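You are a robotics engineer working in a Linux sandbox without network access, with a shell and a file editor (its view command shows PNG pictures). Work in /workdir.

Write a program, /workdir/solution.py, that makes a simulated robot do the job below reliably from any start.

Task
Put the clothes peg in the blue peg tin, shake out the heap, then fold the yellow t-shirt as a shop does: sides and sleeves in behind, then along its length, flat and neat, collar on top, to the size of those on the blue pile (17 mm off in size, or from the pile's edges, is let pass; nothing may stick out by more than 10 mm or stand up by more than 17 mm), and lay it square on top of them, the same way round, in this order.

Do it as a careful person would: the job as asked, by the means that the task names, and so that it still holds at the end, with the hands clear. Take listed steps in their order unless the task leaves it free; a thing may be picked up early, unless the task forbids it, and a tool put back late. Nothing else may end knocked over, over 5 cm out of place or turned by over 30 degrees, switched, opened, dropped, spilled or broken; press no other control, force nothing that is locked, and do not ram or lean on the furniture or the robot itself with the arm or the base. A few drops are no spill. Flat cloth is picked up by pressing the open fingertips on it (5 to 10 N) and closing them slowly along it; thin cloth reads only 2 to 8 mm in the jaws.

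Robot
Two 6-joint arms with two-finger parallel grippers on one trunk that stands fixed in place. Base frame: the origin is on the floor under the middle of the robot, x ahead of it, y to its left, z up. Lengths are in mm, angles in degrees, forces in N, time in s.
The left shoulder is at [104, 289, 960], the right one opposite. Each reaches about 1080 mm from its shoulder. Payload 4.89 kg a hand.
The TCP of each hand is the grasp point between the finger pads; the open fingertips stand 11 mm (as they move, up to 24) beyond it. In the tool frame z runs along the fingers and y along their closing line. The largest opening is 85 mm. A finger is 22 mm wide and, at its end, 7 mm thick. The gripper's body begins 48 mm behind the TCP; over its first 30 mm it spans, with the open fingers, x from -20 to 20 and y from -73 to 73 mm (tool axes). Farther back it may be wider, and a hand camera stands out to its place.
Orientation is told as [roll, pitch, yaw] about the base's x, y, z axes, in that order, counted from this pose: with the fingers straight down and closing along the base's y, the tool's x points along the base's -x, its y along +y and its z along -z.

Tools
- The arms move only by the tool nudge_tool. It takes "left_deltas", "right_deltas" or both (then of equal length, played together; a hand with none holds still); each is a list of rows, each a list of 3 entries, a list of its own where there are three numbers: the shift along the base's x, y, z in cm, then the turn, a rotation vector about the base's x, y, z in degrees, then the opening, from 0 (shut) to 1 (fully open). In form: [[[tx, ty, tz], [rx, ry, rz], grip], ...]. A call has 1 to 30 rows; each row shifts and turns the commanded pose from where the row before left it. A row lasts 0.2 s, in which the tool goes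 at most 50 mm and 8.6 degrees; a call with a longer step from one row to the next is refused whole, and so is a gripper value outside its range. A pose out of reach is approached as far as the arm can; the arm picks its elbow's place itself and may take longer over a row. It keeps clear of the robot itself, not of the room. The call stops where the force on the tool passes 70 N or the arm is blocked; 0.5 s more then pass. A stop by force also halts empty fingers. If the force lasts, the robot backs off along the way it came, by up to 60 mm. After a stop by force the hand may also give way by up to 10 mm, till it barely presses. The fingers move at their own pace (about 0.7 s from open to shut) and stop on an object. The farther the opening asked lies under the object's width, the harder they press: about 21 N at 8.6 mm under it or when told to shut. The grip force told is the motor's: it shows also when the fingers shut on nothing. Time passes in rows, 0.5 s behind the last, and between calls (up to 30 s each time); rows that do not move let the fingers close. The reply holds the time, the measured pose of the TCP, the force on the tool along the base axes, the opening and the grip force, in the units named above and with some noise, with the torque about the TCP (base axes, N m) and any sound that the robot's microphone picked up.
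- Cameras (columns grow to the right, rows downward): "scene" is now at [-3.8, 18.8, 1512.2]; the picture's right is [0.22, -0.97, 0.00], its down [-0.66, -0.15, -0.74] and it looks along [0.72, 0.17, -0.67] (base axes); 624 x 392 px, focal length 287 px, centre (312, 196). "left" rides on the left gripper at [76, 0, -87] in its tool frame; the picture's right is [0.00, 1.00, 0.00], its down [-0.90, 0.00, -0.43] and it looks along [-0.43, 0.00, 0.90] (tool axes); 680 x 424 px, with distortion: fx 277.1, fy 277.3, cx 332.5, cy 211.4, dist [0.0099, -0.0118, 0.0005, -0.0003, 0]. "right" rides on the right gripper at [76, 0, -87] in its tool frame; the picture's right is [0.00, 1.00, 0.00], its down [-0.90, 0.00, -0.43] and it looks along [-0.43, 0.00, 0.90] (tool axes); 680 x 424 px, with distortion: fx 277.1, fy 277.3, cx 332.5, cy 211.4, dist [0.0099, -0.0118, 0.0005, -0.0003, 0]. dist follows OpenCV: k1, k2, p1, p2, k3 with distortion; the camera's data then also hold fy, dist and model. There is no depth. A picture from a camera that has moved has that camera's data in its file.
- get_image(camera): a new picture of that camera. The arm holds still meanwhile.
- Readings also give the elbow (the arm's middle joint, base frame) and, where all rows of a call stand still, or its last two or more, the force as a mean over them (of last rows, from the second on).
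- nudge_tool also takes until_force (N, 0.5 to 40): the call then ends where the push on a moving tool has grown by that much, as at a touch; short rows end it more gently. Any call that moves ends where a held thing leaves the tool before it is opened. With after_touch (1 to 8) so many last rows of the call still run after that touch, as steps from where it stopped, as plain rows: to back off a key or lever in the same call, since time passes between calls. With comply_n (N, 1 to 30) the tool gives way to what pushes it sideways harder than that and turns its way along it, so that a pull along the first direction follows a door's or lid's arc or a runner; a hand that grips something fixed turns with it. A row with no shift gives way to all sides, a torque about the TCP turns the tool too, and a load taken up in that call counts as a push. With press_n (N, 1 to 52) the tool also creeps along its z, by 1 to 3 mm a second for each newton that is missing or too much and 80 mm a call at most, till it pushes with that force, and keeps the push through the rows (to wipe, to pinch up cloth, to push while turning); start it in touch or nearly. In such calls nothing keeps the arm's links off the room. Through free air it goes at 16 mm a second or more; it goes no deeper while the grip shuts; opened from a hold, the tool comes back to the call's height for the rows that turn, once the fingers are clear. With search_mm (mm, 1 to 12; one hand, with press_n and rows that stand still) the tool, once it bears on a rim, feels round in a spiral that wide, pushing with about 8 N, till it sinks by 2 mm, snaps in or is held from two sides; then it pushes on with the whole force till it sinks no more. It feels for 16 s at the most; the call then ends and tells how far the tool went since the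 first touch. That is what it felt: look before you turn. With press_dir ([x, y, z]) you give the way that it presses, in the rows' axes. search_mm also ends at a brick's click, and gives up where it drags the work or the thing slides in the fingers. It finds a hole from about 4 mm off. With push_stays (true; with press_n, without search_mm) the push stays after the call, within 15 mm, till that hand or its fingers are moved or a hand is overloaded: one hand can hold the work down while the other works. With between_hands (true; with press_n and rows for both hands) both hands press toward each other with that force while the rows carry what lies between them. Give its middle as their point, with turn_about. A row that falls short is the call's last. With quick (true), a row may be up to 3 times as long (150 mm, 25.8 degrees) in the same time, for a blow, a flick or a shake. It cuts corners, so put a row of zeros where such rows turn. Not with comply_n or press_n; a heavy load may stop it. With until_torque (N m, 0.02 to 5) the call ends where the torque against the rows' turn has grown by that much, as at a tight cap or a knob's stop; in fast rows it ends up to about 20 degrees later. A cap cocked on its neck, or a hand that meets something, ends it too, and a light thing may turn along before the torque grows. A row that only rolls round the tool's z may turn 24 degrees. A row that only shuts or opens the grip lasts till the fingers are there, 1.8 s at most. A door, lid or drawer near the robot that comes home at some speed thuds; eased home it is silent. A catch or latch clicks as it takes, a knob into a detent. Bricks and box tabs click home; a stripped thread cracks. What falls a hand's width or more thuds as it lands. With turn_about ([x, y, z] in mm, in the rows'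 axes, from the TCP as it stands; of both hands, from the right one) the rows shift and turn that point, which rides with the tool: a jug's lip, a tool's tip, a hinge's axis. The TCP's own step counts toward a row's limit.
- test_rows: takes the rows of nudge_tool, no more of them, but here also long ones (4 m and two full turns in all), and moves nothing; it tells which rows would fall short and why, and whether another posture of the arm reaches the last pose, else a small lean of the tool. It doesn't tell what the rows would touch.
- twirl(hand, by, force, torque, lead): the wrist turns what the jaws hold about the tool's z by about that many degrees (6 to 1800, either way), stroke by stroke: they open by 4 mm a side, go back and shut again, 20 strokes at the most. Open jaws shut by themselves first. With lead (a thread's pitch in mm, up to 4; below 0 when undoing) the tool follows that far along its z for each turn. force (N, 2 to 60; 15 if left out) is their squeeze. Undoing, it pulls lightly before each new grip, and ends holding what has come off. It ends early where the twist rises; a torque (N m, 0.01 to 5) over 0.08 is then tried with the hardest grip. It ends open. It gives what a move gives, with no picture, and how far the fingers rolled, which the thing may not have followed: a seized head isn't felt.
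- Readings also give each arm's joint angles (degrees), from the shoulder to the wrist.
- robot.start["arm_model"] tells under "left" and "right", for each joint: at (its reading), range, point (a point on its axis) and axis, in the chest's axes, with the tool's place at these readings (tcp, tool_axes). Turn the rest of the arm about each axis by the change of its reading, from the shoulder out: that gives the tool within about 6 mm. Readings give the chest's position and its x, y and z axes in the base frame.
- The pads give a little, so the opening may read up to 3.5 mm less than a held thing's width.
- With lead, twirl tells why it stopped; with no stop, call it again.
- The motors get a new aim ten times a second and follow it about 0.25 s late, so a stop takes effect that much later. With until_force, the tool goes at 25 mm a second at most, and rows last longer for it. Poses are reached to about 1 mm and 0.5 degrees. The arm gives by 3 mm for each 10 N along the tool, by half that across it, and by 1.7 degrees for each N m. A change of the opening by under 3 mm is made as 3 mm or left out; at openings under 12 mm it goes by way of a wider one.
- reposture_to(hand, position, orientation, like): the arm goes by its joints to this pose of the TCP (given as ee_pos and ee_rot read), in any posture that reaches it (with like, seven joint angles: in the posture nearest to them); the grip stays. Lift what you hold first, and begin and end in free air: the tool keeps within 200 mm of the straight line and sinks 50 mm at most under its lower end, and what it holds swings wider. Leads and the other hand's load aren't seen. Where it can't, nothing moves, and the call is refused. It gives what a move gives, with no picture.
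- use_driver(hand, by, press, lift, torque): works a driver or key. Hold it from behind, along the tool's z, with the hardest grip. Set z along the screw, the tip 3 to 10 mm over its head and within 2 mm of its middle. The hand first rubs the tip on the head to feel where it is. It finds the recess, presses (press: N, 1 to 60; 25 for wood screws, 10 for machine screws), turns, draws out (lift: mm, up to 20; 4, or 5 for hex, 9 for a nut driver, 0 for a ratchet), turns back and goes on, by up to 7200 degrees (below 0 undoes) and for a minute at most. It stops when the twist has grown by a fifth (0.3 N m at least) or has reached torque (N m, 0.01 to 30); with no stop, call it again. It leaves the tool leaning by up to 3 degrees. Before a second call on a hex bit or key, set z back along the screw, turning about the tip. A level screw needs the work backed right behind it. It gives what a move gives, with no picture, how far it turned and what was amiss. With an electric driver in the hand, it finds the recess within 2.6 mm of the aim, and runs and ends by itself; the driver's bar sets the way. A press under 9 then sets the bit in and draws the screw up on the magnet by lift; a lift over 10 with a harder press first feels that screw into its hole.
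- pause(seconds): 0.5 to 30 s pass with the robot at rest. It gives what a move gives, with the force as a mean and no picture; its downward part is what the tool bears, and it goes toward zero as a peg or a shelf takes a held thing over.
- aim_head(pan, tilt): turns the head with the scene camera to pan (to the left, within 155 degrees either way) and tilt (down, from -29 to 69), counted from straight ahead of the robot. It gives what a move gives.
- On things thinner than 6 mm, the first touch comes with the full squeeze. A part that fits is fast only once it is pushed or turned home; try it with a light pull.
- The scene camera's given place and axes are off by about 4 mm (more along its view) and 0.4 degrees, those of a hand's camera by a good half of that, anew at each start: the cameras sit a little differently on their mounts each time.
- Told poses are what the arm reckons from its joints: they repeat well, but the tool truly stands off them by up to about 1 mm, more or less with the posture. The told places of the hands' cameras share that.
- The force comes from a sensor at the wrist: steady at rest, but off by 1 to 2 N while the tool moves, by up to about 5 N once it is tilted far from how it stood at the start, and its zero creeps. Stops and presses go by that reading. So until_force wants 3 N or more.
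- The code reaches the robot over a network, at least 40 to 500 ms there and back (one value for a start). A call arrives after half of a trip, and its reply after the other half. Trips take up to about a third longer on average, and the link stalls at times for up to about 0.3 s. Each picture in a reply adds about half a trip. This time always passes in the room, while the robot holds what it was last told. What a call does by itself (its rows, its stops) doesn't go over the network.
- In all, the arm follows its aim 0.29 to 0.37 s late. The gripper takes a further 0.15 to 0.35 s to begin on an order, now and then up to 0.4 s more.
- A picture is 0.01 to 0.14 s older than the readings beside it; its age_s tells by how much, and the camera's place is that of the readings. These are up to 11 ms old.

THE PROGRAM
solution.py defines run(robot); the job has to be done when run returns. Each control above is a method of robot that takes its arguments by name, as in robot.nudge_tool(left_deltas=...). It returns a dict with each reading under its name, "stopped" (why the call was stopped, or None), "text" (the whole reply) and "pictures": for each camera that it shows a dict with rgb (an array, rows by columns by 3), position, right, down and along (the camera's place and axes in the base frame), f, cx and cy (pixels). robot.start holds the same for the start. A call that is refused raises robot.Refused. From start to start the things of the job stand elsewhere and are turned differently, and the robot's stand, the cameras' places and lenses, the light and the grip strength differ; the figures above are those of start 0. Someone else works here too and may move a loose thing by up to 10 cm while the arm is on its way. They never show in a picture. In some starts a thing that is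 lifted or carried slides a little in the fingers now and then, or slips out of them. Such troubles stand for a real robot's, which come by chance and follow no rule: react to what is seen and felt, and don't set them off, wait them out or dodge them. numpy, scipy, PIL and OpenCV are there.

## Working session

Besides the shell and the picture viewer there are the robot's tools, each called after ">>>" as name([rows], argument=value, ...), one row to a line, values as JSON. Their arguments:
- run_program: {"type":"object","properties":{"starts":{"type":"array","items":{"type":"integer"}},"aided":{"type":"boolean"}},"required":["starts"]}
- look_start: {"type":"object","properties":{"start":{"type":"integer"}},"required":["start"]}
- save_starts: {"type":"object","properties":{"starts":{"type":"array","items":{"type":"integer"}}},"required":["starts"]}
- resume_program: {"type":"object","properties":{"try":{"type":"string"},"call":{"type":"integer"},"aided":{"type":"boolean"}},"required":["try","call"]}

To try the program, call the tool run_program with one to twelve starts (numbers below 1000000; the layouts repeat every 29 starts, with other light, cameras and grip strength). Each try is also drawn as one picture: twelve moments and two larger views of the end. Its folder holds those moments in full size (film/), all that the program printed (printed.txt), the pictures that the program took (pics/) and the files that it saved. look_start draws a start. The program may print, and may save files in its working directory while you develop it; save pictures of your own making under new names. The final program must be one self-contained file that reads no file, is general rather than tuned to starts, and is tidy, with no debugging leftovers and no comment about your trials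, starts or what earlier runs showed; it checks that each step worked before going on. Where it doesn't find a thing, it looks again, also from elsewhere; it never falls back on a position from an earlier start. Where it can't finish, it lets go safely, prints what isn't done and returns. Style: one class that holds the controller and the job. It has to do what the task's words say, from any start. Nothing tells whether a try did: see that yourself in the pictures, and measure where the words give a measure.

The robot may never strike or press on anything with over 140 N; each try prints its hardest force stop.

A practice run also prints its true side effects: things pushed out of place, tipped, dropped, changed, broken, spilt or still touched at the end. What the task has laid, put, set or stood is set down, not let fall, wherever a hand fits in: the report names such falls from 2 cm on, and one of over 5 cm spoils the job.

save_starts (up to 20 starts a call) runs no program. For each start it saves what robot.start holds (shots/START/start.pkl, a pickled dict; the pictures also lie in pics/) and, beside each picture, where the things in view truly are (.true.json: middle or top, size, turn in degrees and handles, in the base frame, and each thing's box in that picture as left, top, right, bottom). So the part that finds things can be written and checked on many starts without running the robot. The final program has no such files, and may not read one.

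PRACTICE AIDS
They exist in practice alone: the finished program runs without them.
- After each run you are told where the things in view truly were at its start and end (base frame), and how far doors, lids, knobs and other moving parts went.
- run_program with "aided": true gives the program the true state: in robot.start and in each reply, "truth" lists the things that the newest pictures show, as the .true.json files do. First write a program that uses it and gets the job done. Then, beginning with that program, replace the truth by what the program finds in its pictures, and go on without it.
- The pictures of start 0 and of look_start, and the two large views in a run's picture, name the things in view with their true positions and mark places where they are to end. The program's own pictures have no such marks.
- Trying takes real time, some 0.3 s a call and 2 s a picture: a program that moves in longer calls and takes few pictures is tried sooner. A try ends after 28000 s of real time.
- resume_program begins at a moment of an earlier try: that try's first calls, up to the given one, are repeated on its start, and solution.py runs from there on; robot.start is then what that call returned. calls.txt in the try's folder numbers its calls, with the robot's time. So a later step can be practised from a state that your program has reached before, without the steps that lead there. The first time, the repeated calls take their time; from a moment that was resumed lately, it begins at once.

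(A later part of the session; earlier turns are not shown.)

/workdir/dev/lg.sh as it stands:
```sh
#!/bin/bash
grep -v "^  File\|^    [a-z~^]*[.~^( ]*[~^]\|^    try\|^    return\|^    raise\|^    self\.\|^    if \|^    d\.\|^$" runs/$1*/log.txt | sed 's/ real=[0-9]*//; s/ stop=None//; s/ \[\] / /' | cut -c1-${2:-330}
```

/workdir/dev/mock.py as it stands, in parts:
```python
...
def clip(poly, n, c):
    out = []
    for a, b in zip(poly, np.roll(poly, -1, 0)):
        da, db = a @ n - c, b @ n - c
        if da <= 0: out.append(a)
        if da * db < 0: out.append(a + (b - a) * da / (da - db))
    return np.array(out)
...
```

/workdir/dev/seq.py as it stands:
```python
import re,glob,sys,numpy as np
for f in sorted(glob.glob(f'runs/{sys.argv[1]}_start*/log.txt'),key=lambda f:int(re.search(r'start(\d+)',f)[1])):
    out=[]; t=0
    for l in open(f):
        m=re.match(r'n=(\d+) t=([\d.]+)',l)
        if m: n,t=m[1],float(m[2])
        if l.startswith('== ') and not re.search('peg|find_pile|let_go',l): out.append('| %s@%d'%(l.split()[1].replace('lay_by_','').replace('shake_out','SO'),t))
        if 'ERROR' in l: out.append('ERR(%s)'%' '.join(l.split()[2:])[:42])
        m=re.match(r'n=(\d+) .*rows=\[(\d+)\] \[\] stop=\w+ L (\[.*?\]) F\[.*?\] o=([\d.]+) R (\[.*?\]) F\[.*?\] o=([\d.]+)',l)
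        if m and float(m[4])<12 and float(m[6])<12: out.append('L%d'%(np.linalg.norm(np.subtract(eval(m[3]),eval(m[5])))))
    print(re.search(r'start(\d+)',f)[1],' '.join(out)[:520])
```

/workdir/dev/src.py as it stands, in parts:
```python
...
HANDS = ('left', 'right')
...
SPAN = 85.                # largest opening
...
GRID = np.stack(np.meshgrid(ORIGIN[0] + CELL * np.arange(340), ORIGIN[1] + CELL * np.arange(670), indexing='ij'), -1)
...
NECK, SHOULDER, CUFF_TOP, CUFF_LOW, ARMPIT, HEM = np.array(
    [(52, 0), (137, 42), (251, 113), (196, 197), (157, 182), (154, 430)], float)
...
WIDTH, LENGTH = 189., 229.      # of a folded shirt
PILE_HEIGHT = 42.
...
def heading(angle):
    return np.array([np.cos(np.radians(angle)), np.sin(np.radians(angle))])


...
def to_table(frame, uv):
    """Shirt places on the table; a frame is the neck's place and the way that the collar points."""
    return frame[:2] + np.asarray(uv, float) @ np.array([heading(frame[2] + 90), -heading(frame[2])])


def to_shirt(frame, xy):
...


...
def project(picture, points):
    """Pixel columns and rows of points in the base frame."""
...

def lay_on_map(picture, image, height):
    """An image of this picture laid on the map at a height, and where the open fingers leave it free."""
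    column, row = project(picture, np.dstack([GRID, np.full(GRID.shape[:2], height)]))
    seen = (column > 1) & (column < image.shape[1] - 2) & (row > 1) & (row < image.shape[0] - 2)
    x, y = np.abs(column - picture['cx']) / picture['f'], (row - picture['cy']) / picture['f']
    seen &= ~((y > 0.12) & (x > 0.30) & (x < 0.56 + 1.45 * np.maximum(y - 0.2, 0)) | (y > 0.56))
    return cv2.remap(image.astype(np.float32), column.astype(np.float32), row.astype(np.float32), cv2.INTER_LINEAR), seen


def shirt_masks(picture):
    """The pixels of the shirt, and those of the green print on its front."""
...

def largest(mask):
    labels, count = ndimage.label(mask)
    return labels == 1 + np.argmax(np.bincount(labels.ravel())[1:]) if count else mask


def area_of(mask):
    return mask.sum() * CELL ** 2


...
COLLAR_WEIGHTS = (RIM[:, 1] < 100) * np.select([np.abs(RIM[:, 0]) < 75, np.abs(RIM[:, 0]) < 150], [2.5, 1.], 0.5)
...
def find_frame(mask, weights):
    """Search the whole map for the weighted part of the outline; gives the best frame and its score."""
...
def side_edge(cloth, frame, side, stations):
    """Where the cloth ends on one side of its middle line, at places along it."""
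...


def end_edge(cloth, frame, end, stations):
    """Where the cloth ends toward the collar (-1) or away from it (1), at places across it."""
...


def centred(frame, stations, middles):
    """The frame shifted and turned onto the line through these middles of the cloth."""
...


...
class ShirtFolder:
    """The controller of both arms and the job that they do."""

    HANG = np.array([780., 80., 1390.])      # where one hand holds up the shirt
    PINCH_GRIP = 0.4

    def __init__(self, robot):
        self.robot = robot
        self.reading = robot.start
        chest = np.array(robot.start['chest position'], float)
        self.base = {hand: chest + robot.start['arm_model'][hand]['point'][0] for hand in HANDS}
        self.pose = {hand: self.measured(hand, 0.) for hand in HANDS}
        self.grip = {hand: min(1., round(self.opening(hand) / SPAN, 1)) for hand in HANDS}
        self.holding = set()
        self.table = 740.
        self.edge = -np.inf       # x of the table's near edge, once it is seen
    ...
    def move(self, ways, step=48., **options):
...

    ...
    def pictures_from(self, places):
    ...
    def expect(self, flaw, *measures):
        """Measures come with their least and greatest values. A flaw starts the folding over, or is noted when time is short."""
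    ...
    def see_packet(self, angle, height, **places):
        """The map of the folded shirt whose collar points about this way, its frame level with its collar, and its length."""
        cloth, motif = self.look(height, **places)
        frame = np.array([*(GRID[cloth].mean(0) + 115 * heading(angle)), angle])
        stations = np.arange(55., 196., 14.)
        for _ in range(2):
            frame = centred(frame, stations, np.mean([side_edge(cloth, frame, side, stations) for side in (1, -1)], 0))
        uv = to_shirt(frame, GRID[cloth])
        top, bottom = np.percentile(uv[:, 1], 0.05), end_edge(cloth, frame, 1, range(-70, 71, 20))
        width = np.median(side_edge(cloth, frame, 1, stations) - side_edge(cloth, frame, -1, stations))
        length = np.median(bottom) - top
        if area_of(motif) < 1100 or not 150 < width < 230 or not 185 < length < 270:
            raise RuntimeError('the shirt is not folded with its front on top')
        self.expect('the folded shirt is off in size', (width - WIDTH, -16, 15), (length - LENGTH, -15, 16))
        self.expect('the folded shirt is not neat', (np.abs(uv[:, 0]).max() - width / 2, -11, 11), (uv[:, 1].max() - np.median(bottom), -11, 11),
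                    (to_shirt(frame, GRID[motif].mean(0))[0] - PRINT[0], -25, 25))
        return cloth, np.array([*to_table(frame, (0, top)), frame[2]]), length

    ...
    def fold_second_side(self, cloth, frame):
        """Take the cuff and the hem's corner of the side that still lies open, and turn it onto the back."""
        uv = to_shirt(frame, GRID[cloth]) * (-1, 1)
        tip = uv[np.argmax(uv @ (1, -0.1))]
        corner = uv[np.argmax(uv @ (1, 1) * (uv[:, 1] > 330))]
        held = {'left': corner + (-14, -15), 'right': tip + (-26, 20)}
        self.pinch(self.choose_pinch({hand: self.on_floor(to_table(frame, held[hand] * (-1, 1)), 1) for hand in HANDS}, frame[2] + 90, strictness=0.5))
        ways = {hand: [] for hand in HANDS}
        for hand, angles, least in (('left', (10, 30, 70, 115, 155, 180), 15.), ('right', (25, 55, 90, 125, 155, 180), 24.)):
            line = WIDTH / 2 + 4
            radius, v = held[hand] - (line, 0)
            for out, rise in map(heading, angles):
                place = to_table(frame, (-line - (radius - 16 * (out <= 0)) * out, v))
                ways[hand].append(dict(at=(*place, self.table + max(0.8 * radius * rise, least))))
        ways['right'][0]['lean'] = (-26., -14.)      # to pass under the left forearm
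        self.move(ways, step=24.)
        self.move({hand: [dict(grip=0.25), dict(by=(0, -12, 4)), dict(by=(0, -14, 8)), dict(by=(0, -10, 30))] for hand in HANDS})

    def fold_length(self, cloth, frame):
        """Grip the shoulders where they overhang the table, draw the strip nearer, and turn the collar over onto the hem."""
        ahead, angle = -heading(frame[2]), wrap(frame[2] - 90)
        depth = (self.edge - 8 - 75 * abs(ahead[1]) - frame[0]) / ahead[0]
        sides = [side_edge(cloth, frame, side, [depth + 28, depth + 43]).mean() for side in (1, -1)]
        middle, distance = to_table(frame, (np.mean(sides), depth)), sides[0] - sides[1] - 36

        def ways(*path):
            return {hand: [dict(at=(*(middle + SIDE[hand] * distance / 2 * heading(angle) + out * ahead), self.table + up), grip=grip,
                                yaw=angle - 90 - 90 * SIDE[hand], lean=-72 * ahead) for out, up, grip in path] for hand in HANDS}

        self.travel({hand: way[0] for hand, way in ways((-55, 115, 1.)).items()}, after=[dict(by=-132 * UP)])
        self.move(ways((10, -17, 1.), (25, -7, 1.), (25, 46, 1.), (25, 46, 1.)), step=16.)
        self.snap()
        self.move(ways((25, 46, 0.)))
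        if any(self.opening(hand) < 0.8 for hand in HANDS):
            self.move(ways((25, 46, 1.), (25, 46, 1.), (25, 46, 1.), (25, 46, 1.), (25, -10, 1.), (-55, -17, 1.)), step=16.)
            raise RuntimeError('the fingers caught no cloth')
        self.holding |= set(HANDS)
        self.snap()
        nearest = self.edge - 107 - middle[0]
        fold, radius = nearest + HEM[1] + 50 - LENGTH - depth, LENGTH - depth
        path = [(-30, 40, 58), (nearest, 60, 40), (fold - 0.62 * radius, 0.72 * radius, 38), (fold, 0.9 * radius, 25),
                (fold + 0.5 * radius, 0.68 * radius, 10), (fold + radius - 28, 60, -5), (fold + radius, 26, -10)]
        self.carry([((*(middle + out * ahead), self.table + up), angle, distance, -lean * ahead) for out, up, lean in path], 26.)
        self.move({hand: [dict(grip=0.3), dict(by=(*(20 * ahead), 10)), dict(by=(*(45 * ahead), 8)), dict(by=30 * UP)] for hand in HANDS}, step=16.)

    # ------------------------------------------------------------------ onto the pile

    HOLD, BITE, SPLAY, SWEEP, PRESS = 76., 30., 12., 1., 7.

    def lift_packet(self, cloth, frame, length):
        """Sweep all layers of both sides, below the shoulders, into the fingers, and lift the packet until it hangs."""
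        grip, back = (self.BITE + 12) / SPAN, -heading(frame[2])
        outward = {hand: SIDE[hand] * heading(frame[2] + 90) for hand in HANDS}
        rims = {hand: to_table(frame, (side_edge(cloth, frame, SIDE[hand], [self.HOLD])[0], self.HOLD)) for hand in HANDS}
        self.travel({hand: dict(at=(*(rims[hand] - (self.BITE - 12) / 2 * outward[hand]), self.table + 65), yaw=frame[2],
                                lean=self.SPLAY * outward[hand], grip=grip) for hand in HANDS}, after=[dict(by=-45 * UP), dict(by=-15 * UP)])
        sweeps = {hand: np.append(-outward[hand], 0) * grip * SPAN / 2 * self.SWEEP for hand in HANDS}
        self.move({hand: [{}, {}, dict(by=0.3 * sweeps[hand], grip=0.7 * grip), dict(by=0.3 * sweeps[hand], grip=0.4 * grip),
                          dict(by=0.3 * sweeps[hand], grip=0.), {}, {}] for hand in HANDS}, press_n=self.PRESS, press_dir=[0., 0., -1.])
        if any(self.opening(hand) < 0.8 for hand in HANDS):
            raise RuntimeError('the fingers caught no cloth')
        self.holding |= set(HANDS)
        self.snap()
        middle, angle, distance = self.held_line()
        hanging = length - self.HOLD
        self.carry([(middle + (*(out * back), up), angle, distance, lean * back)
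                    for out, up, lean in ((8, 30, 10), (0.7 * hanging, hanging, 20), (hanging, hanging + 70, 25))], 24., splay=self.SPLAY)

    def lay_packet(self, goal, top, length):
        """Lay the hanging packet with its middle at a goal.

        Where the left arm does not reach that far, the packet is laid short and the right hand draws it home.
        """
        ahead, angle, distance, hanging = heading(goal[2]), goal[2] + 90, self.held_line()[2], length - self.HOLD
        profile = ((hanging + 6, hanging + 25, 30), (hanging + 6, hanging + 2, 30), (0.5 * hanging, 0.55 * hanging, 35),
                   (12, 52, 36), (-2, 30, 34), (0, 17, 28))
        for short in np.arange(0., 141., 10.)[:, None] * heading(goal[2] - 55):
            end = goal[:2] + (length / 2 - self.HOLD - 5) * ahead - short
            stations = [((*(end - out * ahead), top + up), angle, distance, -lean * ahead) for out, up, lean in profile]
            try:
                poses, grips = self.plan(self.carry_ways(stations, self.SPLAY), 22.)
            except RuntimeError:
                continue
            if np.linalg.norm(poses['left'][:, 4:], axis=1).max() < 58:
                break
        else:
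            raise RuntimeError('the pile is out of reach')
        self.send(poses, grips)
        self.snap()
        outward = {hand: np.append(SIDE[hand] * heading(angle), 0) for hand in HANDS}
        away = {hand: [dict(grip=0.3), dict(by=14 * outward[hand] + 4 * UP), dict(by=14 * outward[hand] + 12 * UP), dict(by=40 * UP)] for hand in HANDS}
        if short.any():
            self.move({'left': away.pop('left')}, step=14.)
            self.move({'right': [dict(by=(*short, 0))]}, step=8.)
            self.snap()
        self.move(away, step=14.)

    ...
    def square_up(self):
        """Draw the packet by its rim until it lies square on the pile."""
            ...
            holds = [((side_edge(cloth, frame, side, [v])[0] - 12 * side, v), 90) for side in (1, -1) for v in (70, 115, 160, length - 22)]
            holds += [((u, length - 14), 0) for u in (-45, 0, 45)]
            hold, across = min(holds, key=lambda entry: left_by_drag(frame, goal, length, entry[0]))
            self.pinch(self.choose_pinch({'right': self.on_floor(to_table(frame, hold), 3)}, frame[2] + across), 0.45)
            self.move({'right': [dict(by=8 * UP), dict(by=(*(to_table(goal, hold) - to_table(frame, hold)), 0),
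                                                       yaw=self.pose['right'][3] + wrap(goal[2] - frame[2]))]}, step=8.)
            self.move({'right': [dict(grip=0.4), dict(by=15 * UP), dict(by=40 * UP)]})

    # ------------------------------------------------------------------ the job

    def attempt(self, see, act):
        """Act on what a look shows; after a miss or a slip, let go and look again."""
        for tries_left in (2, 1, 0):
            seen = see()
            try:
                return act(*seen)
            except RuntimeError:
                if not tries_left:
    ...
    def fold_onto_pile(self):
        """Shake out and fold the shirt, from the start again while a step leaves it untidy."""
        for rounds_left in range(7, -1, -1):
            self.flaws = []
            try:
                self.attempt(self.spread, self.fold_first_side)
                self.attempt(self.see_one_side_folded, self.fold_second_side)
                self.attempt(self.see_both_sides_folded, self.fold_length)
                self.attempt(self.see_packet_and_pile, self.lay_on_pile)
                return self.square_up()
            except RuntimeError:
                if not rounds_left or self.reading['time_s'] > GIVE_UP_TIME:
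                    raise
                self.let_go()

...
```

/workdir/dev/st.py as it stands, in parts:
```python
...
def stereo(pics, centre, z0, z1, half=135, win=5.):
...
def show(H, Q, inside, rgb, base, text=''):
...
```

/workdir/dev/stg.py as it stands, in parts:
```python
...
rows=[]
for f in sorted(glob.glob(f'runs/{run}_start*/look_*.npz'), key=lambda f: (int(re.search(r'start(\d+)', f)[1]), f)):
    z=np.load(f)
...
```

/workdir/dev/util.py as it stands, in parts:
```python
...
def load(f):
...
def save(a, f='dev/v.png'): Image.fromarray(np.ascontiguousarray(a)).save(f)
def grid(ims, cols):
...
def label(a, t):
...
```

```bash
cd /workdir; bash dev/lg.sh 029_start2 300 | grep -v "^n=.*rows=\[[0-9, ]*\] L"; cat > dev/vw.py <<'EOF'
import sys, pickle; sys.path.insert(0, 'dev')
from st import *
out = []
for f in sorted(glob.glob(f'runs/{sys.argv[1]}*/view_*_50.pkl')):
    (a, c, base), (b, _, _) = pickle.load(open(f, 'rb')), pickle.load(open(f.replace('_50.', '_-50.'), 'rb'))
    im = show(*stereo([a, b], c, 736 + base, 806 + base, half=140, win=6.), 740 + base, f.split('_')[-2])
    out.append(cv2.resize(im, None, fx=1.4, fy=1.4))
save(grid(out, 2))
EOF
python dev/vw.py 029
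```

```text
== see_strip [[1, -1]] {} t=0
    TRUTH 2 {'camera': 'left'} {'corners': [[580.0, 134.0, 745.0], [556.0, -48.0, 746.0], [968.0, -51.0, 751.0], [972.0, 142.0, 749.0]], 'top_z': 766.0, 'own_corners': [[967.0, 115.0, 752.0], [955.0, 22.0, 751.0], [625.0, 79.0, 754.0], [650.0, -3.0, 762.0]], 'lies_open': 0.53, 'neck': [568.0, 54.0, 
    EXPECT a side is not folded straight [8.0, (-6.0, 1.0), (-6.0, 5.0)]
    -> ['#', [538.9, 32.6, 181.1]]
VIEWS a
n=10 t=220.0 rows=[3] ['press_n', 'press_dir'] L [718.4, 389.1, 1064.5] F[-0.4, 0.1, -0.5] o=85.1 R [633.1, 115.3, 769.9] F[0.5, -0.1, 8.0] o=0.0 
n=13 t=223.6 rows=[3] ['press_n', 'press_dir'] L [718.4, 389.1, 1064.5] F[0.2, -0.3, -0.5] o=85.1 R [672.4, 114.7, 770.0] F[0.7, 0.0, 7.9] o=0.0 
n=16 t=227.2 rows=[3] ['press_n', 'press_dir'] L [718.3, 389.1, 1064.6] F[-0.6, -0.1, -0.3] o=85.1 R [712.5, 115.9, 769.2] F[-0.2, -0.4, 10.9] o=0.0 
n=19 t=230.7 rows=[3] ['press_n', 'press_dir'] L [718.3, 389.1, 1064.6] F[-0.4, 0.0, -0.5] o=85.1 R [752.3, 116.7, 769.2] F[-0.6, -1.0, 9.0] o=0.0 
    TRUTH 22 {'camera': 'right'} {'corners': [[579.0, 133.0, 746.0], [556.0, -48.0, 746.0], [968.0, -51.0, 751.0], [972.0, 144.0, 747.0]], 'top_z': 762.0, 'own_corners': [[967.0, 116.0, 752.0], [955.0, 22.0, 751.0], [625.0, 80.0, 753.0], [656.0, 1.0, 761.0]], 'lies_open': 0.53, 'neck': [568.0, 55.0,
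VIEWS b
== see_strip [[1, -1]] {} t=234
    EXPECT a side is not folded straight [8.0, (-4.0, 3.5), (-4.0, 6.5)]
    -> ['#', [539.4, 34.7, 181.1]]
== fold_length ['#', [539.4, 34.7, 181.1]] {} t=237
== find_pile {} t=260
    TRUTH 35 {'camera': 'right'} {'corners': [[693.0, 134.0, 759.0], [695.0, -53.0, 761.0], [909.0, -47.0, 749.0], [901.0, 130.0, 764.0]], 'top_z': 781.0, 'own_corners': [[871.0, 122.0, 749.0], [858.0, 31.0, 746.0], [828.0, 78.0, 751.0], [775.0, 80.0, 755.0]], 'lies_open': 0.31, 'neck': [917.0, 58.0
    -> [838.2, -298.9, -3.6]
== see_packet [0.0, 14.0] {'left': [720, 190, 250], 'right': [700, -50, 250]} t=265
    EXPECT the folded shirt is off in size [11.5, -0.92]
    EXPECT the folded shirt is not neat [0.76, -0.29, -15.48]
    -> ['#', [917.7, 44.1, -0.3], 228.08]
VIEWS c
n=45 t=275.7 rows=[3] ['press_n', 'press_dir'] L [717.8, 389.2, 1064.1] F[-0.1, 0.1, 0.6] o=85.1 R [812.1, 118.6, 773.1] F[-0.8, 0.0, 10.1] o=0.0 
n=48 t=279.1 rows=[3] ['press_n', 'press_dir'] L [717.8, 389.2, 1064.1] F[-0.3, -0.2, -0.3] o=85.1 R [773.2, 116.2, 773.2] F[-0.5, -1.1, 9.8] o=0.0 
n=51 t=282.8 rows=[3] ['press_n', 'press_dir'] L [717.9, 389.2, 1064.1] F[-1.0, -0.4, -0.1] o=85.1 R [723.4, 116.0, 772.5] F[-0.9, -0.4, 8.2] o=0.0 
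n=54 t=286.8 rows=[3] ['press_n', 'press_dir'] L [717.7, 389.1, 1064.2] F[-0.1, -0.2, 0.2] o=85.1 R [717.0, -33.8, 772.1] F[-0.1, 0.9, 11.0] o=0.0 
    TRUTH 57 {'camera': 'right'} {'corners': [[692.0, 136.0, 751.0], [695.0, -51.0, 759.0], [909.0, -47.0, 748.0], [900.0, 132.0, 763.0]], 'top_z': 772.0, 'own_corners': [[871.0, 122.0, 749.0], [858.0, 31.0, 746.0], [828.0, 78.0, 750.0], [775.0, 77.0, 755.0]], 'lies_open': 0.31, 'neck': [916.0, 59.0
VIEWS d
== find_pile {} t=295
    -> [837.2, -300.2, -3.7]
== see_packet [0.0, 14.0] {'left': [720, 190, 250], 'right': [700, -50, 250]} t=297
    EXPECT the folded shirt is off in size [9.5, 2.22]
    EXPECT the folded shirt is not neat [1.51, 0.52, -12.59]
    -> ['#', [918.5, 48.0, 1.2], 231.22]
== lay_on_pile ['#', [918.5, 48.0, 1.2], 231.22] {} t=300
n=67 t=306.7 rows=[7, 7] ['press_n', 'press_dir'] L [842.1, 123.2, 771.5] F[0.1, 0.3, 10.0] o=6.1 R [844.2, -33.3, 771.1] F[2.0, -2.8, 8.7] o=4.8 
    TRUTH 74 {'camera': 'right'} {'corners': [[724.0, -388.0, 804.0], [925.0, -399.0, 785.0], [938.0, -211.0, 798.0], [733.0, -201.0, 793.0]], 'top_z': 817.0, 'own_corners': [[913.0, -228.0, 791.0], [897.0, -322.0, 787.0], [869.0, -272.0, 792.0], [810.0, -268.0, 795.0]], 'lies_open': 0.3, 'neck': [9
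VIEWS e
```

View /workdir/dev/v.png

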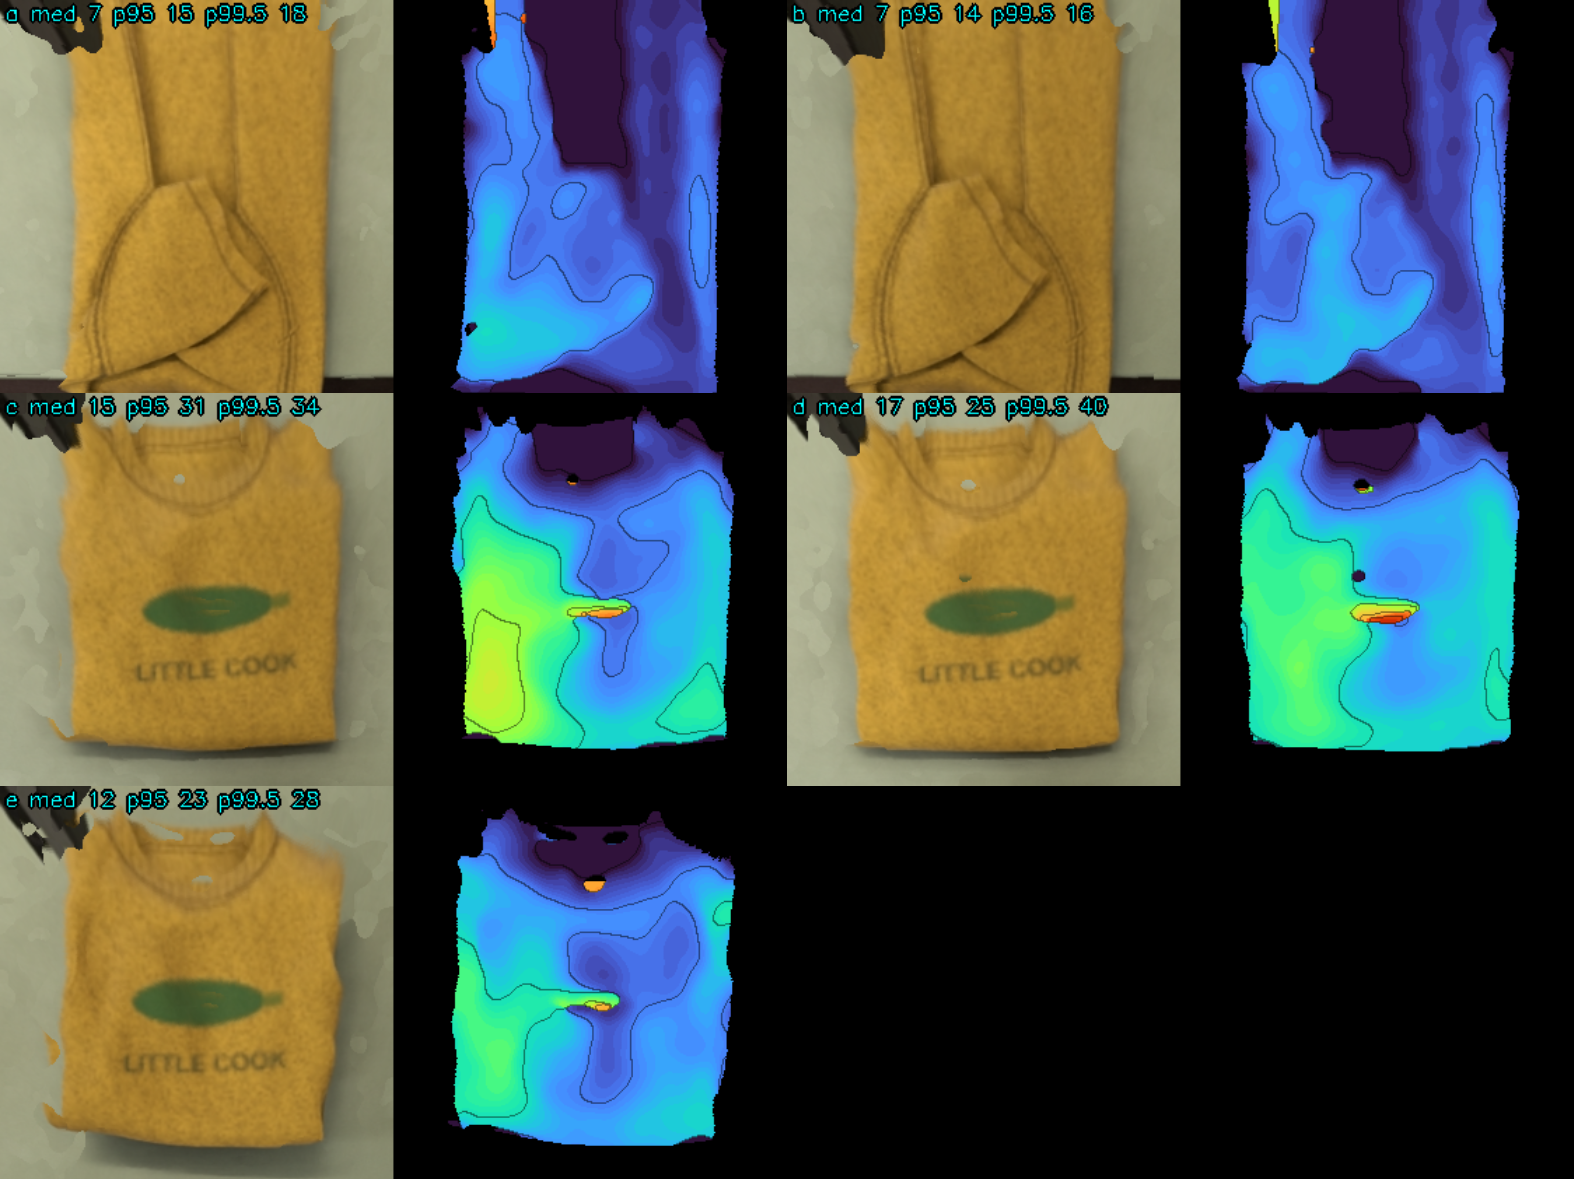

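```bash
cd /workdir; cat > dev/t22.py <<'EOF'
import sys,re; sys.path.insert(0,'/workdir')
exec(open('dev/util.py').read()); exec(open('dev/src.py').read())
np.set_printoptions(precision=0, suppress=True, linewidth=200)
W = []; PW = []
for f in sorted(glob.glob(f'runs/{sys.argv[1]}_start*/look_*.npz')):
    z = np.load(f); st = str(z['stage']); cloth, motif = z['cloth'], z['motif']
    if st == 'fold_second_side':
        frame = np.array([545., GRID[cloth][:, 1].min() + 100, 180.]); S = np.arange(90., 381., 15.)
        frame = centred(frame, S, np.mean([side_edge(cloth, frame, s, S) for s in (1, -1)], 0))
        hem = end_edge(cloth, frame, 1, range(-70, 71, 20)); frame = np.array([*to_table(frame, (0, np.median(hem) - 430)), frame[2]])
        S = np.arange(70., 421., 35.); W.append(side_edge(cloth, frame, 1, S) - side_edge(cloth, frame, -1, S)); print(f[5:], W[-1])
    if st == 'find_pile' and motif.sum() > 200 and int(f[-7:-4]) > 30 and area_of(cloth) < 50000:
        frame = np.array([*(GRID[cloth].mean(0) + 115 * heading(0)), 0.]); S = np.arange(55., 196., 14.)
        for _ in range(2): frame = centred(frame, S, np.mean([side_edge(cloth, frame, s, S) for s in (1, -1)], 0))
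        uv = to_shirt(frame, GRID[cloth]); S = np.arange(40., 201., 32.)
        PW.append([*(side_edge(cloth, frame, 1, S) - side_edge(cloth, frame, -1, S)), np.ptp(uv[:, 0]) + 1, to_shirt(frame, GRID[motif].mean(0))[0]])
print('strip', np.median(W, 0), np.std(W, 0)); print(np.array(PW)); print(np.median(PW, 0))
P = []
for f in sorted(glob.glob(f'runs/{sys.argv[1]}_start*/look_*.npz')):
    z = np.load(f); cloth, motif = z['cloth'], z['motif']
    if area_of(cloth) > 125000 and area_of(motif) > 1100:
        fr, sc = find_frame(cloth, COLLAR_WEIGHTS)
        if sc > .62: P.append(to_shirt(fr, GRID[largest(motif)].mean(0)))
print(len(P), np.median(P, 0), np.std(P, 0))
EOF
python dev/t22.py 026
```

```text
026_start0/look_136.npz [182. 180. 176. 178. 178. 180. 184. 182. 178. 170. 162.]
026_start0/look_262.npz [188. 187. 182. 183. 186. 186. 191. 192. 192. 188. 182.]
026_start1/look_086.npz [176. 179. 179. 178. 180. 182. 184. 182. 184. 178. 180.]
026_start1/look_207.npz [188. 188. 185. 186. 184. 186. 184. 184. 186. 182. 182.]
026_start11/look_131.npz [178. 179. 182. 180. 184. 186. 186. 190. 192. 190. 190.]
026_start11/look_245.npz [184. 186. 184. 185. 183. 184. 184. 186. 184. 172. 166.]
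026_start12/look_253.npz [190. 192. 186. 182. 180. 184. 185. 187. 187. 186. 183.]
026_start15/look_138.npz [184. 184. 183. 184. 186. 184. 184. 184. 180. 183. 184.]
026_start15/look_219.npz [181. 184. 184. 188. 188. 191. 188. 188. 192. 188. 188.]
026_start2/look_101.npz [186. 182. 182. 180. 182. 179. 182. 186. 191. 188. 194.]
026_start2/look_189.npz [184. 188. 185. 186. 184. 184. 186. 187. 186. 184. 179.]
026_start21/look_101.npz [196. 192. 184. 186. 182. 180. 180. 182. 184. 184. 190.]
026_start21/look_214.npz [182. 182. 178. 179. 182. 182. 182. 178. 176. 178. 174.]
026_start3/look_113.npz [186. 186. 183. 184. 186. 187. 186. 188. 186. 184. 174.]
026_start5/look_086.npz [190. 184. 178. 180. 185. 186. 187. 186. 187. 183. 180.]
026_start5/look_180.npz [185. 185. 177. 179. 177. 179. 180. 180. 180. 178. 178.]
026_start6/look_160.npz [190. 186. 180. 182. 182. 184. 184. 184. 185. 182. 182.]
026_start6/look_242.npz [188. 188. 178. 181. 182. 182. 184. 182. 184. 180. 177.]
026_start7/look_119.npz [186. 189. 186. 188. 188. 187. 190. 192. 186. 184. 166.]
026_start7/look_216.npz [180. 186. 186. 184. 188. 186. 186. 186. 190. 190. 191.]
026_start8/look_112.npz [200. 187. 186. 185. 186. 184. 188. 190. 190. 184. 178.]
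026_start8/look_240.npz [182. 185. 182. 182. 184. 183. 182. 183. 186. 184. 182.]
strip [186. 186. 183. 183. 184. 184. 184. 186. 186. 184. 181.] [5. 3. 3. 3. 3. 3. 3. 4. 4. 5. 8.]
[[212. 205. 200. 199. 196. 195. 213. -10.]
 [188. 185. 189. 193. 194. 190. 194.  13.]
 [187. 184. 188. 191. 190. 188. 192.   8.]
 [194. 190. 190. 190. 192. 194. 195.  11.]
 [190. 188. 192. 190. 192. 192. 195.  -3.]
 [195. 194. 194. 196. 198. 200. 201.  -3.]
 [197. 192. 192. 190. 191. 194. 200.  -3.]
 [186. 190. 190. 196. 198. 198. 197.  11.]
 [204. 198. 197. 198. 196. 190. 205.   1.]
 [180. 182. 186. 190. 188. 188. 190.   2.]
 [194. 190. 190. 194. 200. 200. 201.   1.]
 [205. 202. 202. 196. 195. 194. 208.  12.]
 [194. 198. 194. 194. 192. 188. 200.   3.]
 [188. 191. 192. 195. 192. 188. 196.  -4.]
 [158. 196. 194. 190. 188. 186. 197.   5.]
 [200. 192. 196. 196. 190. 194. 199.   3.]
 [193. 194. 194. 188. 190. 194. 194.   2.]
 [188. 198. 192. 195. 196. 196. 200.  -3.]
 [189. 186. 192. 192. 192. 195. 194.   3.]]
[193. 192. 192. 194. 192. 194. 197.   2.]
51 [  6. 136.] [13.  6.]
```

```bash
cd /workdir; for f in runs/026_start*/log.txt; do echo $f | cut -d/ -f2; grep -A4 "== find_pile" $f | grep "^    -> \[[0-9]" | tr -d '\n'; echo; grep see_peg_and_tin $f | cut -c24-150 | sed 's/ //g' | head -4 | tr '\n' ' '; echo; done; python dev/seq.py 026
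```

```text
026_start0
    -> [825.3, -218.5, -8.5]    -> [825.4, -216.3, -8.7]
[[[819.6,438.9],15.42,69.23,146.31],[[923.0,541.0],91.0,127.0,180.0]] [[[821.0,438.0],16.53,74.78,146.31],[[923.9,543.0],93.19,142.5,1.22]] [[[924.0,543.0],15.0,69.0,0.0],[[923.0,541.0],91.0,127.0,-0.0]] 
026_start1
    -> [828.5, -381.6, -14.6]    -> [828.4, -383.1, -14.0]    -> [828.3, -382.3, -14.0]
[[[788.3,419.5],16.31,71.42,171.57],[[916.0,543.0],91.0,125.0,180.0]] [[[789.5,419.9],15.96,73.9,169.11],None] [[[915.0,544.0],13.0,67.0,0.0],[[916.0,543.0],91.0,125.0,180.0]] 
026_start11
    -> [756.9, -249.4, 6.1]    -> [755.6, -248.0, 4.9]
[[[786.0,456.1],15.73,69.36,24.44],[[916.0,541.0],91.0,125.0,180.0]] [[[785.7,455.4],16.37,73.36,24.78],None] [[[915.0,540.0],13.0,67.0,0.0],[[916.0,540.0],89.0,125.0,180.0]] 
026_start12
    -> [841.4, -223.2, -10.6]
[[[833.3,452.8],14.74,68.86,155.56],[[918.0,541.0],91.0,125.0,180.0]] [[[834.8,452.5],16.22,71.87,154.65],[[916.0,541.0],91.0,133.0,-0.0]] [[[918.0,542.0],13.0,65.0,0.0],[[918.0,541.0],91.0,125.0,0.0]] 
026_start15
    -> [830.4, -307.7, -31.0]    -> [830.6, -308.4, -30.5]    -> [830.7, -308.7, -30.3]
[[[820.6,456.2],14.42,69.87,153.43],[[915.0,539.0],91.0,123.0,180.0]] [[[821.2,457.4],15.31,71.66,153.43],None] [[[915.0,538.0],13.0,67.0,180.0],[[916.0,539.0],91.0,125.0,180.0]] 
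026_start2
    -> [836.9, -299.5, -4.0]    -> [838.5, -298.8, -3.7]    -> [838.4, -300.2, -3.4]
[[[784.1,457.8],15.42,69.54,2.49],[[917.0,539.0],91.0,123.0,180.0]] [[[781.2,457.6],15.44,71.38,2.6],None] [[[917.1,539.0],12.92,67.24,178.03],[[917.0,540.0],89.0,123.0,180.0]] 
026_start21
    -> [858.7, -355.4, 25.3]    -> [858.9, -357.8, 25.5]    -> [858.9, -357.7, 25.5]
[[[822.2,448.1],15.14,67.75,170.54],[[919.0,536.0],89.0,123.0,180.0]] [[[822.6,450.1],15.51,71.99,168.69],[[903.0,537.0],91.0,115.0,180.0]] [[[918.0,533.0],11.0,65.0,180.0],[[919.0,536.0],89.0,123.0,180.0]] 
026_start3
    -> [806.5, -366.9, 22.7]    -> [805.9, -368.5, 23.2]    -> [806.8, -368.1, 21.8]
[[[857.9,415.2],15.11,69.71,158.2],[[918.0,541.0],91.0,125.0,0.0]] [[[859.7,413.3],15.68,74.31,160.2],[[918.0,540.0],97.0,133.0,-0.0]] [[[919.0,543.0],15.0,67.0,0.0],[[918.0,541.0],91.0,125.0,-0.0]] 
026_start5
    -> [746.9, -328.8, 2.0]    -> [744.7, -330.3, 2.4]    -> [744.4, -329.8, 1.9]
[[[928.6,379.4],17.98,72.79,14.04],[[919.0,538.0],93.0,127.0,180.0]] [[[931.8,381.7],16.04,76.19,14.04],[[920.0,538.0],113.0,117.0,180.0]] [[[920.0,536.0],13.0,69.0,0.0],[[919.0,539.0],91.0,127.0,180.0]] 
026_start6
    -> [851.0, -303.3, 18.4]    -> [851.9, -304.0, 18.4]    -> [851.6, -304.1, 18.4]
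[[[863.0,427.0],15.0,71.0,180.0],[[918.0,538.0],93.0,125.0,180.0]] [[[865.2,426.1],16.47,75.48,3.58],None] [[[917.0,537.0],15.0,67.0,180.0],[[918.0,538.0],93.0,125.0,180.0]] 
026_start7
    -> [788.8, -243.2, -25.5]    -> [787.7, -243.2, -24.9]    -> [787.8, -243.1, -24.9]
[[[832.7,449.1],14.91,67.41,161.57],[[917.0,541.0],91.0,123.0,180.0]] [[[834.0,449.0],15.55,72.47,161.57],None] [[[917.0,542.0],13.0,67.0,180.0],[[916.0,541.0],91.0,125.0,180.0]] 
026_start8
    -> [776.7, -365.1, -18.8]    -> [776.1, -366.0, -18.8]    -> [776.1, -366.4, -18.4]
[[[896.1,414.0],15.29,71.05,164.05],[[916.0,539.0],91.0,125.0,180.0]] [[[897.4,415.7],15.7,73.64,162.9],[[918.0,538.0],97.0,125.0,180.0]] [[[916.0,537.0],15.0,69.0,180.0],[[916.0,539.0],91.0,125.0,180.0]] 
0 | SO@35 L443 | shoulders@83 ERR(the cloth is out of reach) | hem@87 | SO@120 L434 | shoulders@171 | hem@209 | shoulders@241 | fold_first_side@276 | see_one_side_folded@310 | see_strip@310 | fold_second_side@314 | see_strip@331 | fold_length@334 | see_packet@363 | lay_on_pile@366 | square_up@385 | see_packet@389 ERR(the folded shirt is off in size) ERR(the folded shirt is off in size) | SO@396 ERR(the fingers caught no cloth) | hem@418 ERR(the cloth is out of reach) | hem@421 ERR(the cloth is out of reach) | SO@425 
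1 | SO@29 L432 | hem@71 | shoulders@105 | fold_first_side@140 | see_one_side_folded@172 | see_strip@172 | fold_second_side@176 | see_strip@189 | fold_length@193 | see_packet@225 ERR(the folded shirt is off in size) | SO@233 L362 L425 | shoulders@298 | hem@332 | shoulders@365 | hem@399 | fold_first_side@435 | see_one_side_folded@467 | see_strip@467 | fold_second_side@470 | see_strip@483 | fold_length@486 | see_packet@518 ERR(the folded shirt is off in size) | SO@527 L439 | hem@573 | shoulders@613
2 | SO@27 L445 | hem@65 | shoulders@100 | hem@132 | fold_first_side@161 | see_one_side_folded@191 | see_strip@191 | fold_second_side@195 | see_strip@208 | fold_length@210 | see_packet@239 ERR(the folded shirt is off in size) | SO@247 L257 L234 L437 | shoulders@326 | fold_first_side@356 | see_one_side_folded@388 | see_strip@388 | fold_second_side@392 | see_strip@408 | fold_length@411 | see_packet@438 ERR(the folded shirt is off in size) | SO@445 L305 L336 L408 | hem@523 | shoulders@556 | hem@587
3 | SO@33 L433 | hem@86 | hem@121 | shoulders@157 | hem@194 | fold_first_side@235 | see_one_side_folded@268 | see_strip@268 | fold_second_side@271 | see_strip@288 | fold_length@291 | see_packet@320 | lay_on_pile@323 ERR(a move was cut short: stopped in row 23 (r) | see_packet@360 ERR(the shirt is not folded with its front on ) | SO@369 ERR(a move was cut short: stopped in row 3 (le) | SO@388 L396 | hem@438 | hem@478 | SO@514 L472 | shoulders@567 | hem@603
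5 | SO@30 L441 | hem@81 | hem@116 | fold_first_side@155 | see_one_side_folded@190 | see_strip@190 | fold_second_side@193 | see_strip@210 | fold_length@214 | see_packet@245 ERR(the folded shirt is off in size) | SO@254 L327 L426 | shoulders@318 | hem@356 | fold_first_side@392 | see_one_side_folded@425 | see_strip@425 | fold_second_side@428 | see_strip@446 | fold_length@449 | see_packet@480 ERR(the folded shirt is off in size) | SO@490 L438 | hem@532 | shoulders@568 | hem@604
6 | SO@29 L273 L336 L367 | hem@101 | shoulders@135 | hem@168 | shoulders@199 | hem@233 | shoulders@266 | fold_first_side@300 | see_one_side_folded@333 | see_strip@333 | fold_second_side@336 | see_strip@351 | fold_length@354 | see_packet@382 ERR(the folded shirt is off in size) | SO@389 L316 L406 | shoulders@449 | fold_first_side@479 | see_one_side_folded@510 | see_strip@510 | fold_second_side@514 | see_strip@530 | fold_length@533 | see_packet@559 ERR(the folded shirt is off in size) | SO@564 L465 | hem@611
7 | SO@30 L457 | shoulders@73 | hem@101 ERR(the cloth is out of reach) | shoulders@103 | hem@133 | hem@167 | fold_first_side@203 | see_one_side_folded@234 | see_strip@234 | fold_second_side@236 | see_strip@249 | fold_length@251 | see_packet@276 ERR(the folded shirt is off in size) | SO@282 L321 L415 | shoulders@344 | hem@376 | fold_first_side@410 | see_one_side_folded@439 | see_strip@439 | fold_second_side@442 | see_strip@458 | fold_length@460 | see_packet@489 ERR(the folded shirt is off in size) | SO@494 L447 | hem@
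8 | SO@27 L445 | shoulders@68 | hem@100 ERR(the cloth is out of reach) | hem@102 ERR(the cloth is out of reach) | SO@105 L450 | shoulders@148 | fold_first_side@183 | see_one_side_folded@215 | see_strip@215 | fold_second_side@218 | see_strip@233 | fold_length@236 | see_packet@264 ERR(the folded shirt is off in size) | SO@271 L274 L332 L403 | hem@350 | shoulders@387 | hem@419 | shoulders@450 | fold_first_side@480 | see_one_side_folded@512 | see_strip@512 | fold_second_side@516 | see_strip@531 | fold_length@534 | see_pa
11 | SO@29 L330 L285 L419 | shoulders@106 | hem@134 | hem@167 | shoulders@203 | fold_first_side@235 | see_one_side_folded@265 | see_strip@265 | fold_second_side@268 | see_strip@280 | fold_length@283 | see_packet@314 ERR(the folded shirt is off in size) | SO@320 L289 L252 L229 L412 | shoulders@412 | hem@443 | fold_first_side@477 | see_one_side_folded@507 | see_strip@507 | fold_second_side@510 | see_strip@526 ERR(a side is not folded straight) | SO@532 L463 ERR(something slipped out of the fingers) | hem@575 | hem@608
12 | SO@29 L467 | shoulders@70 | SO@101 L483 | shoulders@149 | hem@183 | SO@215 L476 | shoulders@262 | hem@292 | shoulders@324 | hem@359 | shoulders@394 | hem@423 | shoulders@452 | hem@485 | shoulders@521 | fold_first_side@551 | see_one_side_folded@581 | see_strip@581 | fold_second_side@585 | see_strip@602 | fold_length@606
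15 | SO@33 L301 L345 L361 | SO@120 L448 | shoulders@171 | hem@205 | hem@241 | fold_first_side@278 | see_one_side_folded@313 | see_strip@313 | fold_second_side@316 | see_strip@330 | fold_length@333 | see_packet@365 ERR(the folded shirt is off in size) | SO@374 L326 L409 | shoulders@448 | fold_first_side@482 | see_one_side_folded@517 | see_strip@517 | fold_second_side@520 | see_strip@537 | fold_length@540 | see_packet@572 ERR(the folded shirt is off in size) | SO@580 L244 L275
21 | SO@30 L402 | shoulders@72 | hem@101 | shoulders@141 | fold_first_side@173 | see_one_side_folded@200 | see_strip@200 | fold_second_side@203 | see_strip@220 | fold_length@223 | see_packet@248 ERR(the folded shirt is off in size) | SO@255 L446 | SO@296 L460 | shoulders@339 | hem@371 | shoulders@403 | fold_first_side@431 | see_one_side_folded@462 | see_strip@462 | fold_second_side@465 | see_strip@480 | fold_length@482 | see_packet@508 ERR(the folded shirt is off in size) | SO@515 L458 | hem@557 ERR(something slipped 
```

```bash
cd /workdir; cp dev/src.py dev/src_v6.py; python - <<'EOF'
import re
s = open('dev/src.py').read()
def rep(a, b, n=1):
    global s
    assert s.count(a) >= 1, a
    assert n == 0 or s.count(a) == n, (a, s.count(a))
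    s = s.replace(a, b)
rep('''def lay_on_map(picture, image, height):
    """An image of this picture laid on the map at a height, and where the open fingers leave it free."""
    column, row = project(picture, np.dstack([GRID, np.full(GRID.shape[:2], height)]))''',
'''def lay_on_map(picture, image, height, grid=GRID):
    """An image of this picture laid on a map at a height, and where the open fingers leave it free."""
    column, row = project(picture, np.dstack([grid, np.full(grid.shape[:2], height)]))''')
rep('''def largest(mask):''', '''def relief(pictures, grid, heights):
    """The cloth's height over a fine grid, from the match of its grain in two pictures, and where that is sure."""
    layers = []
    for picture in pictures:
        cloth, motif = shirt_masks(picture)
        plain = cloth & ~ndimage.binary_dilation(motif, iterations=7)
        shade = np.log(picture['rgb'] @ (0.55, 0.45, 0.) + 8)
        grain = (cv2.GaussianBlur(shade, (0, 0), 0.7) - cv2.GaussianBlur(shade, (0, 0), 3)) * ndimage.binary_erosion(plain)
        layers.append(np.dstack([grain / np.sqrt(cv2.GaussianBlur(grain ** 2, (0, 0), 3) + 1e-5), plain]))
    matches = []
    for height in heights:
        (first, first_seen), (second, second_seen) = (lay_on_map(*view, height, grid) for view in zip(pictures, layers))
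        shared, *powers = (cv2.GaussianBlur(a[..., 0] * b[..., 0], (0, 0), 4.5) for a, b in ((first, second), (first, first), (second, second)))
        matches.append(shared / np.sqrt(np.prod(powers, 0) + 0.02) * first_seen * second_seen * first[..., 1] * second[..., 1])
    matches = ndimage.gaussian_filter1d(matches, 0.7, axis=0)
    surface = heights[matches.argmax(0)]
    smooth = ndimage.maximum_filter(surface, 3) - ndimage.minimum_filter(surface, 3) < 5
    labels, _ = ndimage.label(smooth & (matches.max(0) > 0.42))
    return surface, (labels > 0) & (np.bincount(labels.ravel())[labels] > 300)


def largest(mask):''')
rep('''fold, radius = nearest + HEM[1] + 50 - LENGTH - depth, LENGTH - depth''', '''fold, radius = nearest + HEM[1] + 44 - LENGTH - depth, LENGTH - 5 - depth''')
rep('''line = WIDTH / 2 + 4''', '''line = WIDTH / 2 + 2''')
rep('''        top, bottom = np.percentile(uv[:, 1], 0.05), end_edge(cloth, frame, 1, range(-70, 71, 20))
''', '''        top = np.percentile(uv[:, 1], 0.05) - 7      # the collar's tips lie lower than the map, and show short
        bottom = end_edge(cloth, frame, 1, range(-70, 71, 20))
''')
rep('''HOLD, BITE, SPLAY, SWEEP, PRESS = 76., 30., 12., 1., 7.
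''', '''
''')
s = s.replace('''    # ------------------------------------------------------------------ onto the pile

    

''', '''    # ------------------------------------------------------------------ onto the pile

''')
rep('''    PINCH_GRIP = 0.4
''', '''    PINCH_GRIP = 0.4
    HOLD = 83.                               # how far below its collar the folded shirt is carried
    SPLAY = 12.                              # how far the hands lean outward meanwhile
''')
rep("grip, back = (self.BITE + 12) / SPAN, -heading(frame[2])", "grip, back = 0.5, -heading(frame[2])")
rep("(self.BITE - 12) / 2 * outward[hand]", "9 * outward[hand]")
rep('''        sweeps = {hand: np.append(-outward[hand], 0) * grip * SPAN / 2 * self.SWEEP for hand in HANDS}
        self.move({hand: [{}, {}, dict(by=0.3 * sweeps[hand], grip=0.7 * grip), dict(by=0.3 * sweeps[hand], grip=0.4 * grip),
                          dict(by=0.3 * sweeps[hand], grip=0.), {}, {}] for hand in HANDS}, press_n=self.PRESS, press_dir=[0., 0., -1.])
''', '''        sweeps = {hand: [dict(by=(*(-6.3 * outward[hand]), 0), grip=share * grip) for share in (0.7, 0.4, 0.)] for hand in HANDS}
        self.move({hand: [{}, {}, *sweeps[hand], {}, {}] for hand in HANDS}, press_n=7., press_dir=[0., 0., -1.])
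''')
rep("(length / 2 - self.HOLD - 5) * ahead", "(length / 2 - self.HOLD) * ahead")
rep('''    # ------------------------------------------------------------------ the job
''', '''    def pat_flat(self):
        """Press down whatever stands up on the folded shirt, until its top is even."""
        patch = np.stack(np.meshgrid(np.arange(-110., 111., 1.25), np.arange(-130., 131., 1.25), indexing='ij'), -1)
        floor = self.table + PILE_HEIGHT
        for tries_left in range(4, -1, -1):
            pictures = [self.pictures_from({'right': (self.pile[0] - 35, self.pile[1] + shift, PILE_HEIGHT + 230)})[0] for shift in (-55, 55)]
            surface, sure = relief(pictures, to_table(self.pile, patch), floor + np.arange(-14., 70., 1.5))
            if sure.mean() < 0.2:
                continue
            rise, uv = (surface - np.median(surface[sure]))[sure], patch[sure]
            self.trace_relief(surface, sure, pictures)
            if rise.max() < 9 or not tries_left:
                return self.expect('the folded shirt stands up somewhere', (rise.max(), 0, 16))
            pats = []
            while rise.max() > 5 and len(pats) < 18:
                peak = np.clip(uv[np.argmax(rise)], (-78, -90), (78, 90))
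                rise[(np.linalg.norm(uv - peak, axis=1) < 32) | (np.linalg.norm(uv - uv[np.argmax(rise)], axis=1) < 20)] = 0
                pats += [dict(at=(*to_table(self.pile, peak), floor + up), yaw=self.pile[2], lean=15, grip=0.) for up in (55, 7, 55)]
            self.move({'right': pats[:1]})
            self.move({'right': [way for index in range(0, len(pats), 3) for way in (*pats[index:index + 2], {}, {}, pats[index + 2])]}, step=25.)
        self.flaws.append('the top of the folded shirt could not be made out')

    def trace_relief(self, *a):
        pass

    # ------------------------------------------------------------------ the job
''')
rep('''                return self.square_up()
''', '''                self.square_up()
                return self.pat_flat()
''')
open('dev/src.py', 'w').write(s)
EOF
cat > dev/vw.py <<'EOF'
import sys, pickle, time; sys.path.insert(0, 'dev')
from st import *
out = []
patch = np.stack(np.meshgrid(np.arange(-110., 111., 1.25), np.arange(-130., 131., 1.25), indexing='ij'), -1)
def draw(pics, frame, floor, tag):
    t = time.time(); G = to_table(frame, patch); H, ok = relief(pics, G, floor + np.arange(-14., 70., 1.5))
    med = np.median(H[ok]) if ok.any() else floor
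    col = cv2.applyColorMap(np.clip((H - med + 20) / 45 * 255, 0, 255).astype(np.uint8), cv2.COLORMAP_TURBO)[..., ::-1].copy(); col[~ok] = 0
    rgb = lay_on_map(pics[0], pics[0]['rgb'], med, G)[0].astype(np.uint8)
    im = np.hstack([a.transpose(1, 0, 2)[:, ::-1] for a in (rgb, col)])
    return label(cv2.resize(im, None, fx=SC, fy=SC), f'{tag} med {med - floor:.0f} +{(H[ok].max() - med) if ok.any() else 0:.0f} ok {ok.mean():.2f}')
SC = float(sys.argv[2]) if len(sys.argv) > 2 else 1.3
for f in sorted(glob.glob(f'runs/{sys.argv[1]}*/view_*_50.pkl')):
    (a, c, base), (b, _, _) = pickle.load(open(f, 'rb')), pickle.load(open(f.replace('_50.', '_-50.'), 'rb'))
    out.append(draw([a, b], np.array([*c, 0.]), 740 + base, f.split('_')[-2]))
for f in sorted(glob.glob(f'runs/{sys.argv[1]}*/relief_*.pkl'), key=lambda f: (int(re.search(r'start(\d+)', f)[1]), f)):
    pics, pile = pickle.load(open(f, 'rb'))
    out.append(draw(pics, pile, 782., re.search(r'start(\d+)', f)[1] + ' ' + f[-7:-4]))
save(grid(out, int(sys.argv[3]) if len(sys.argv) > 3 else 3))
EOF
time python dev/vw.py 029
```

```text
real	0m2.355s
user	0m2.379s
sys	0m0.135s
```

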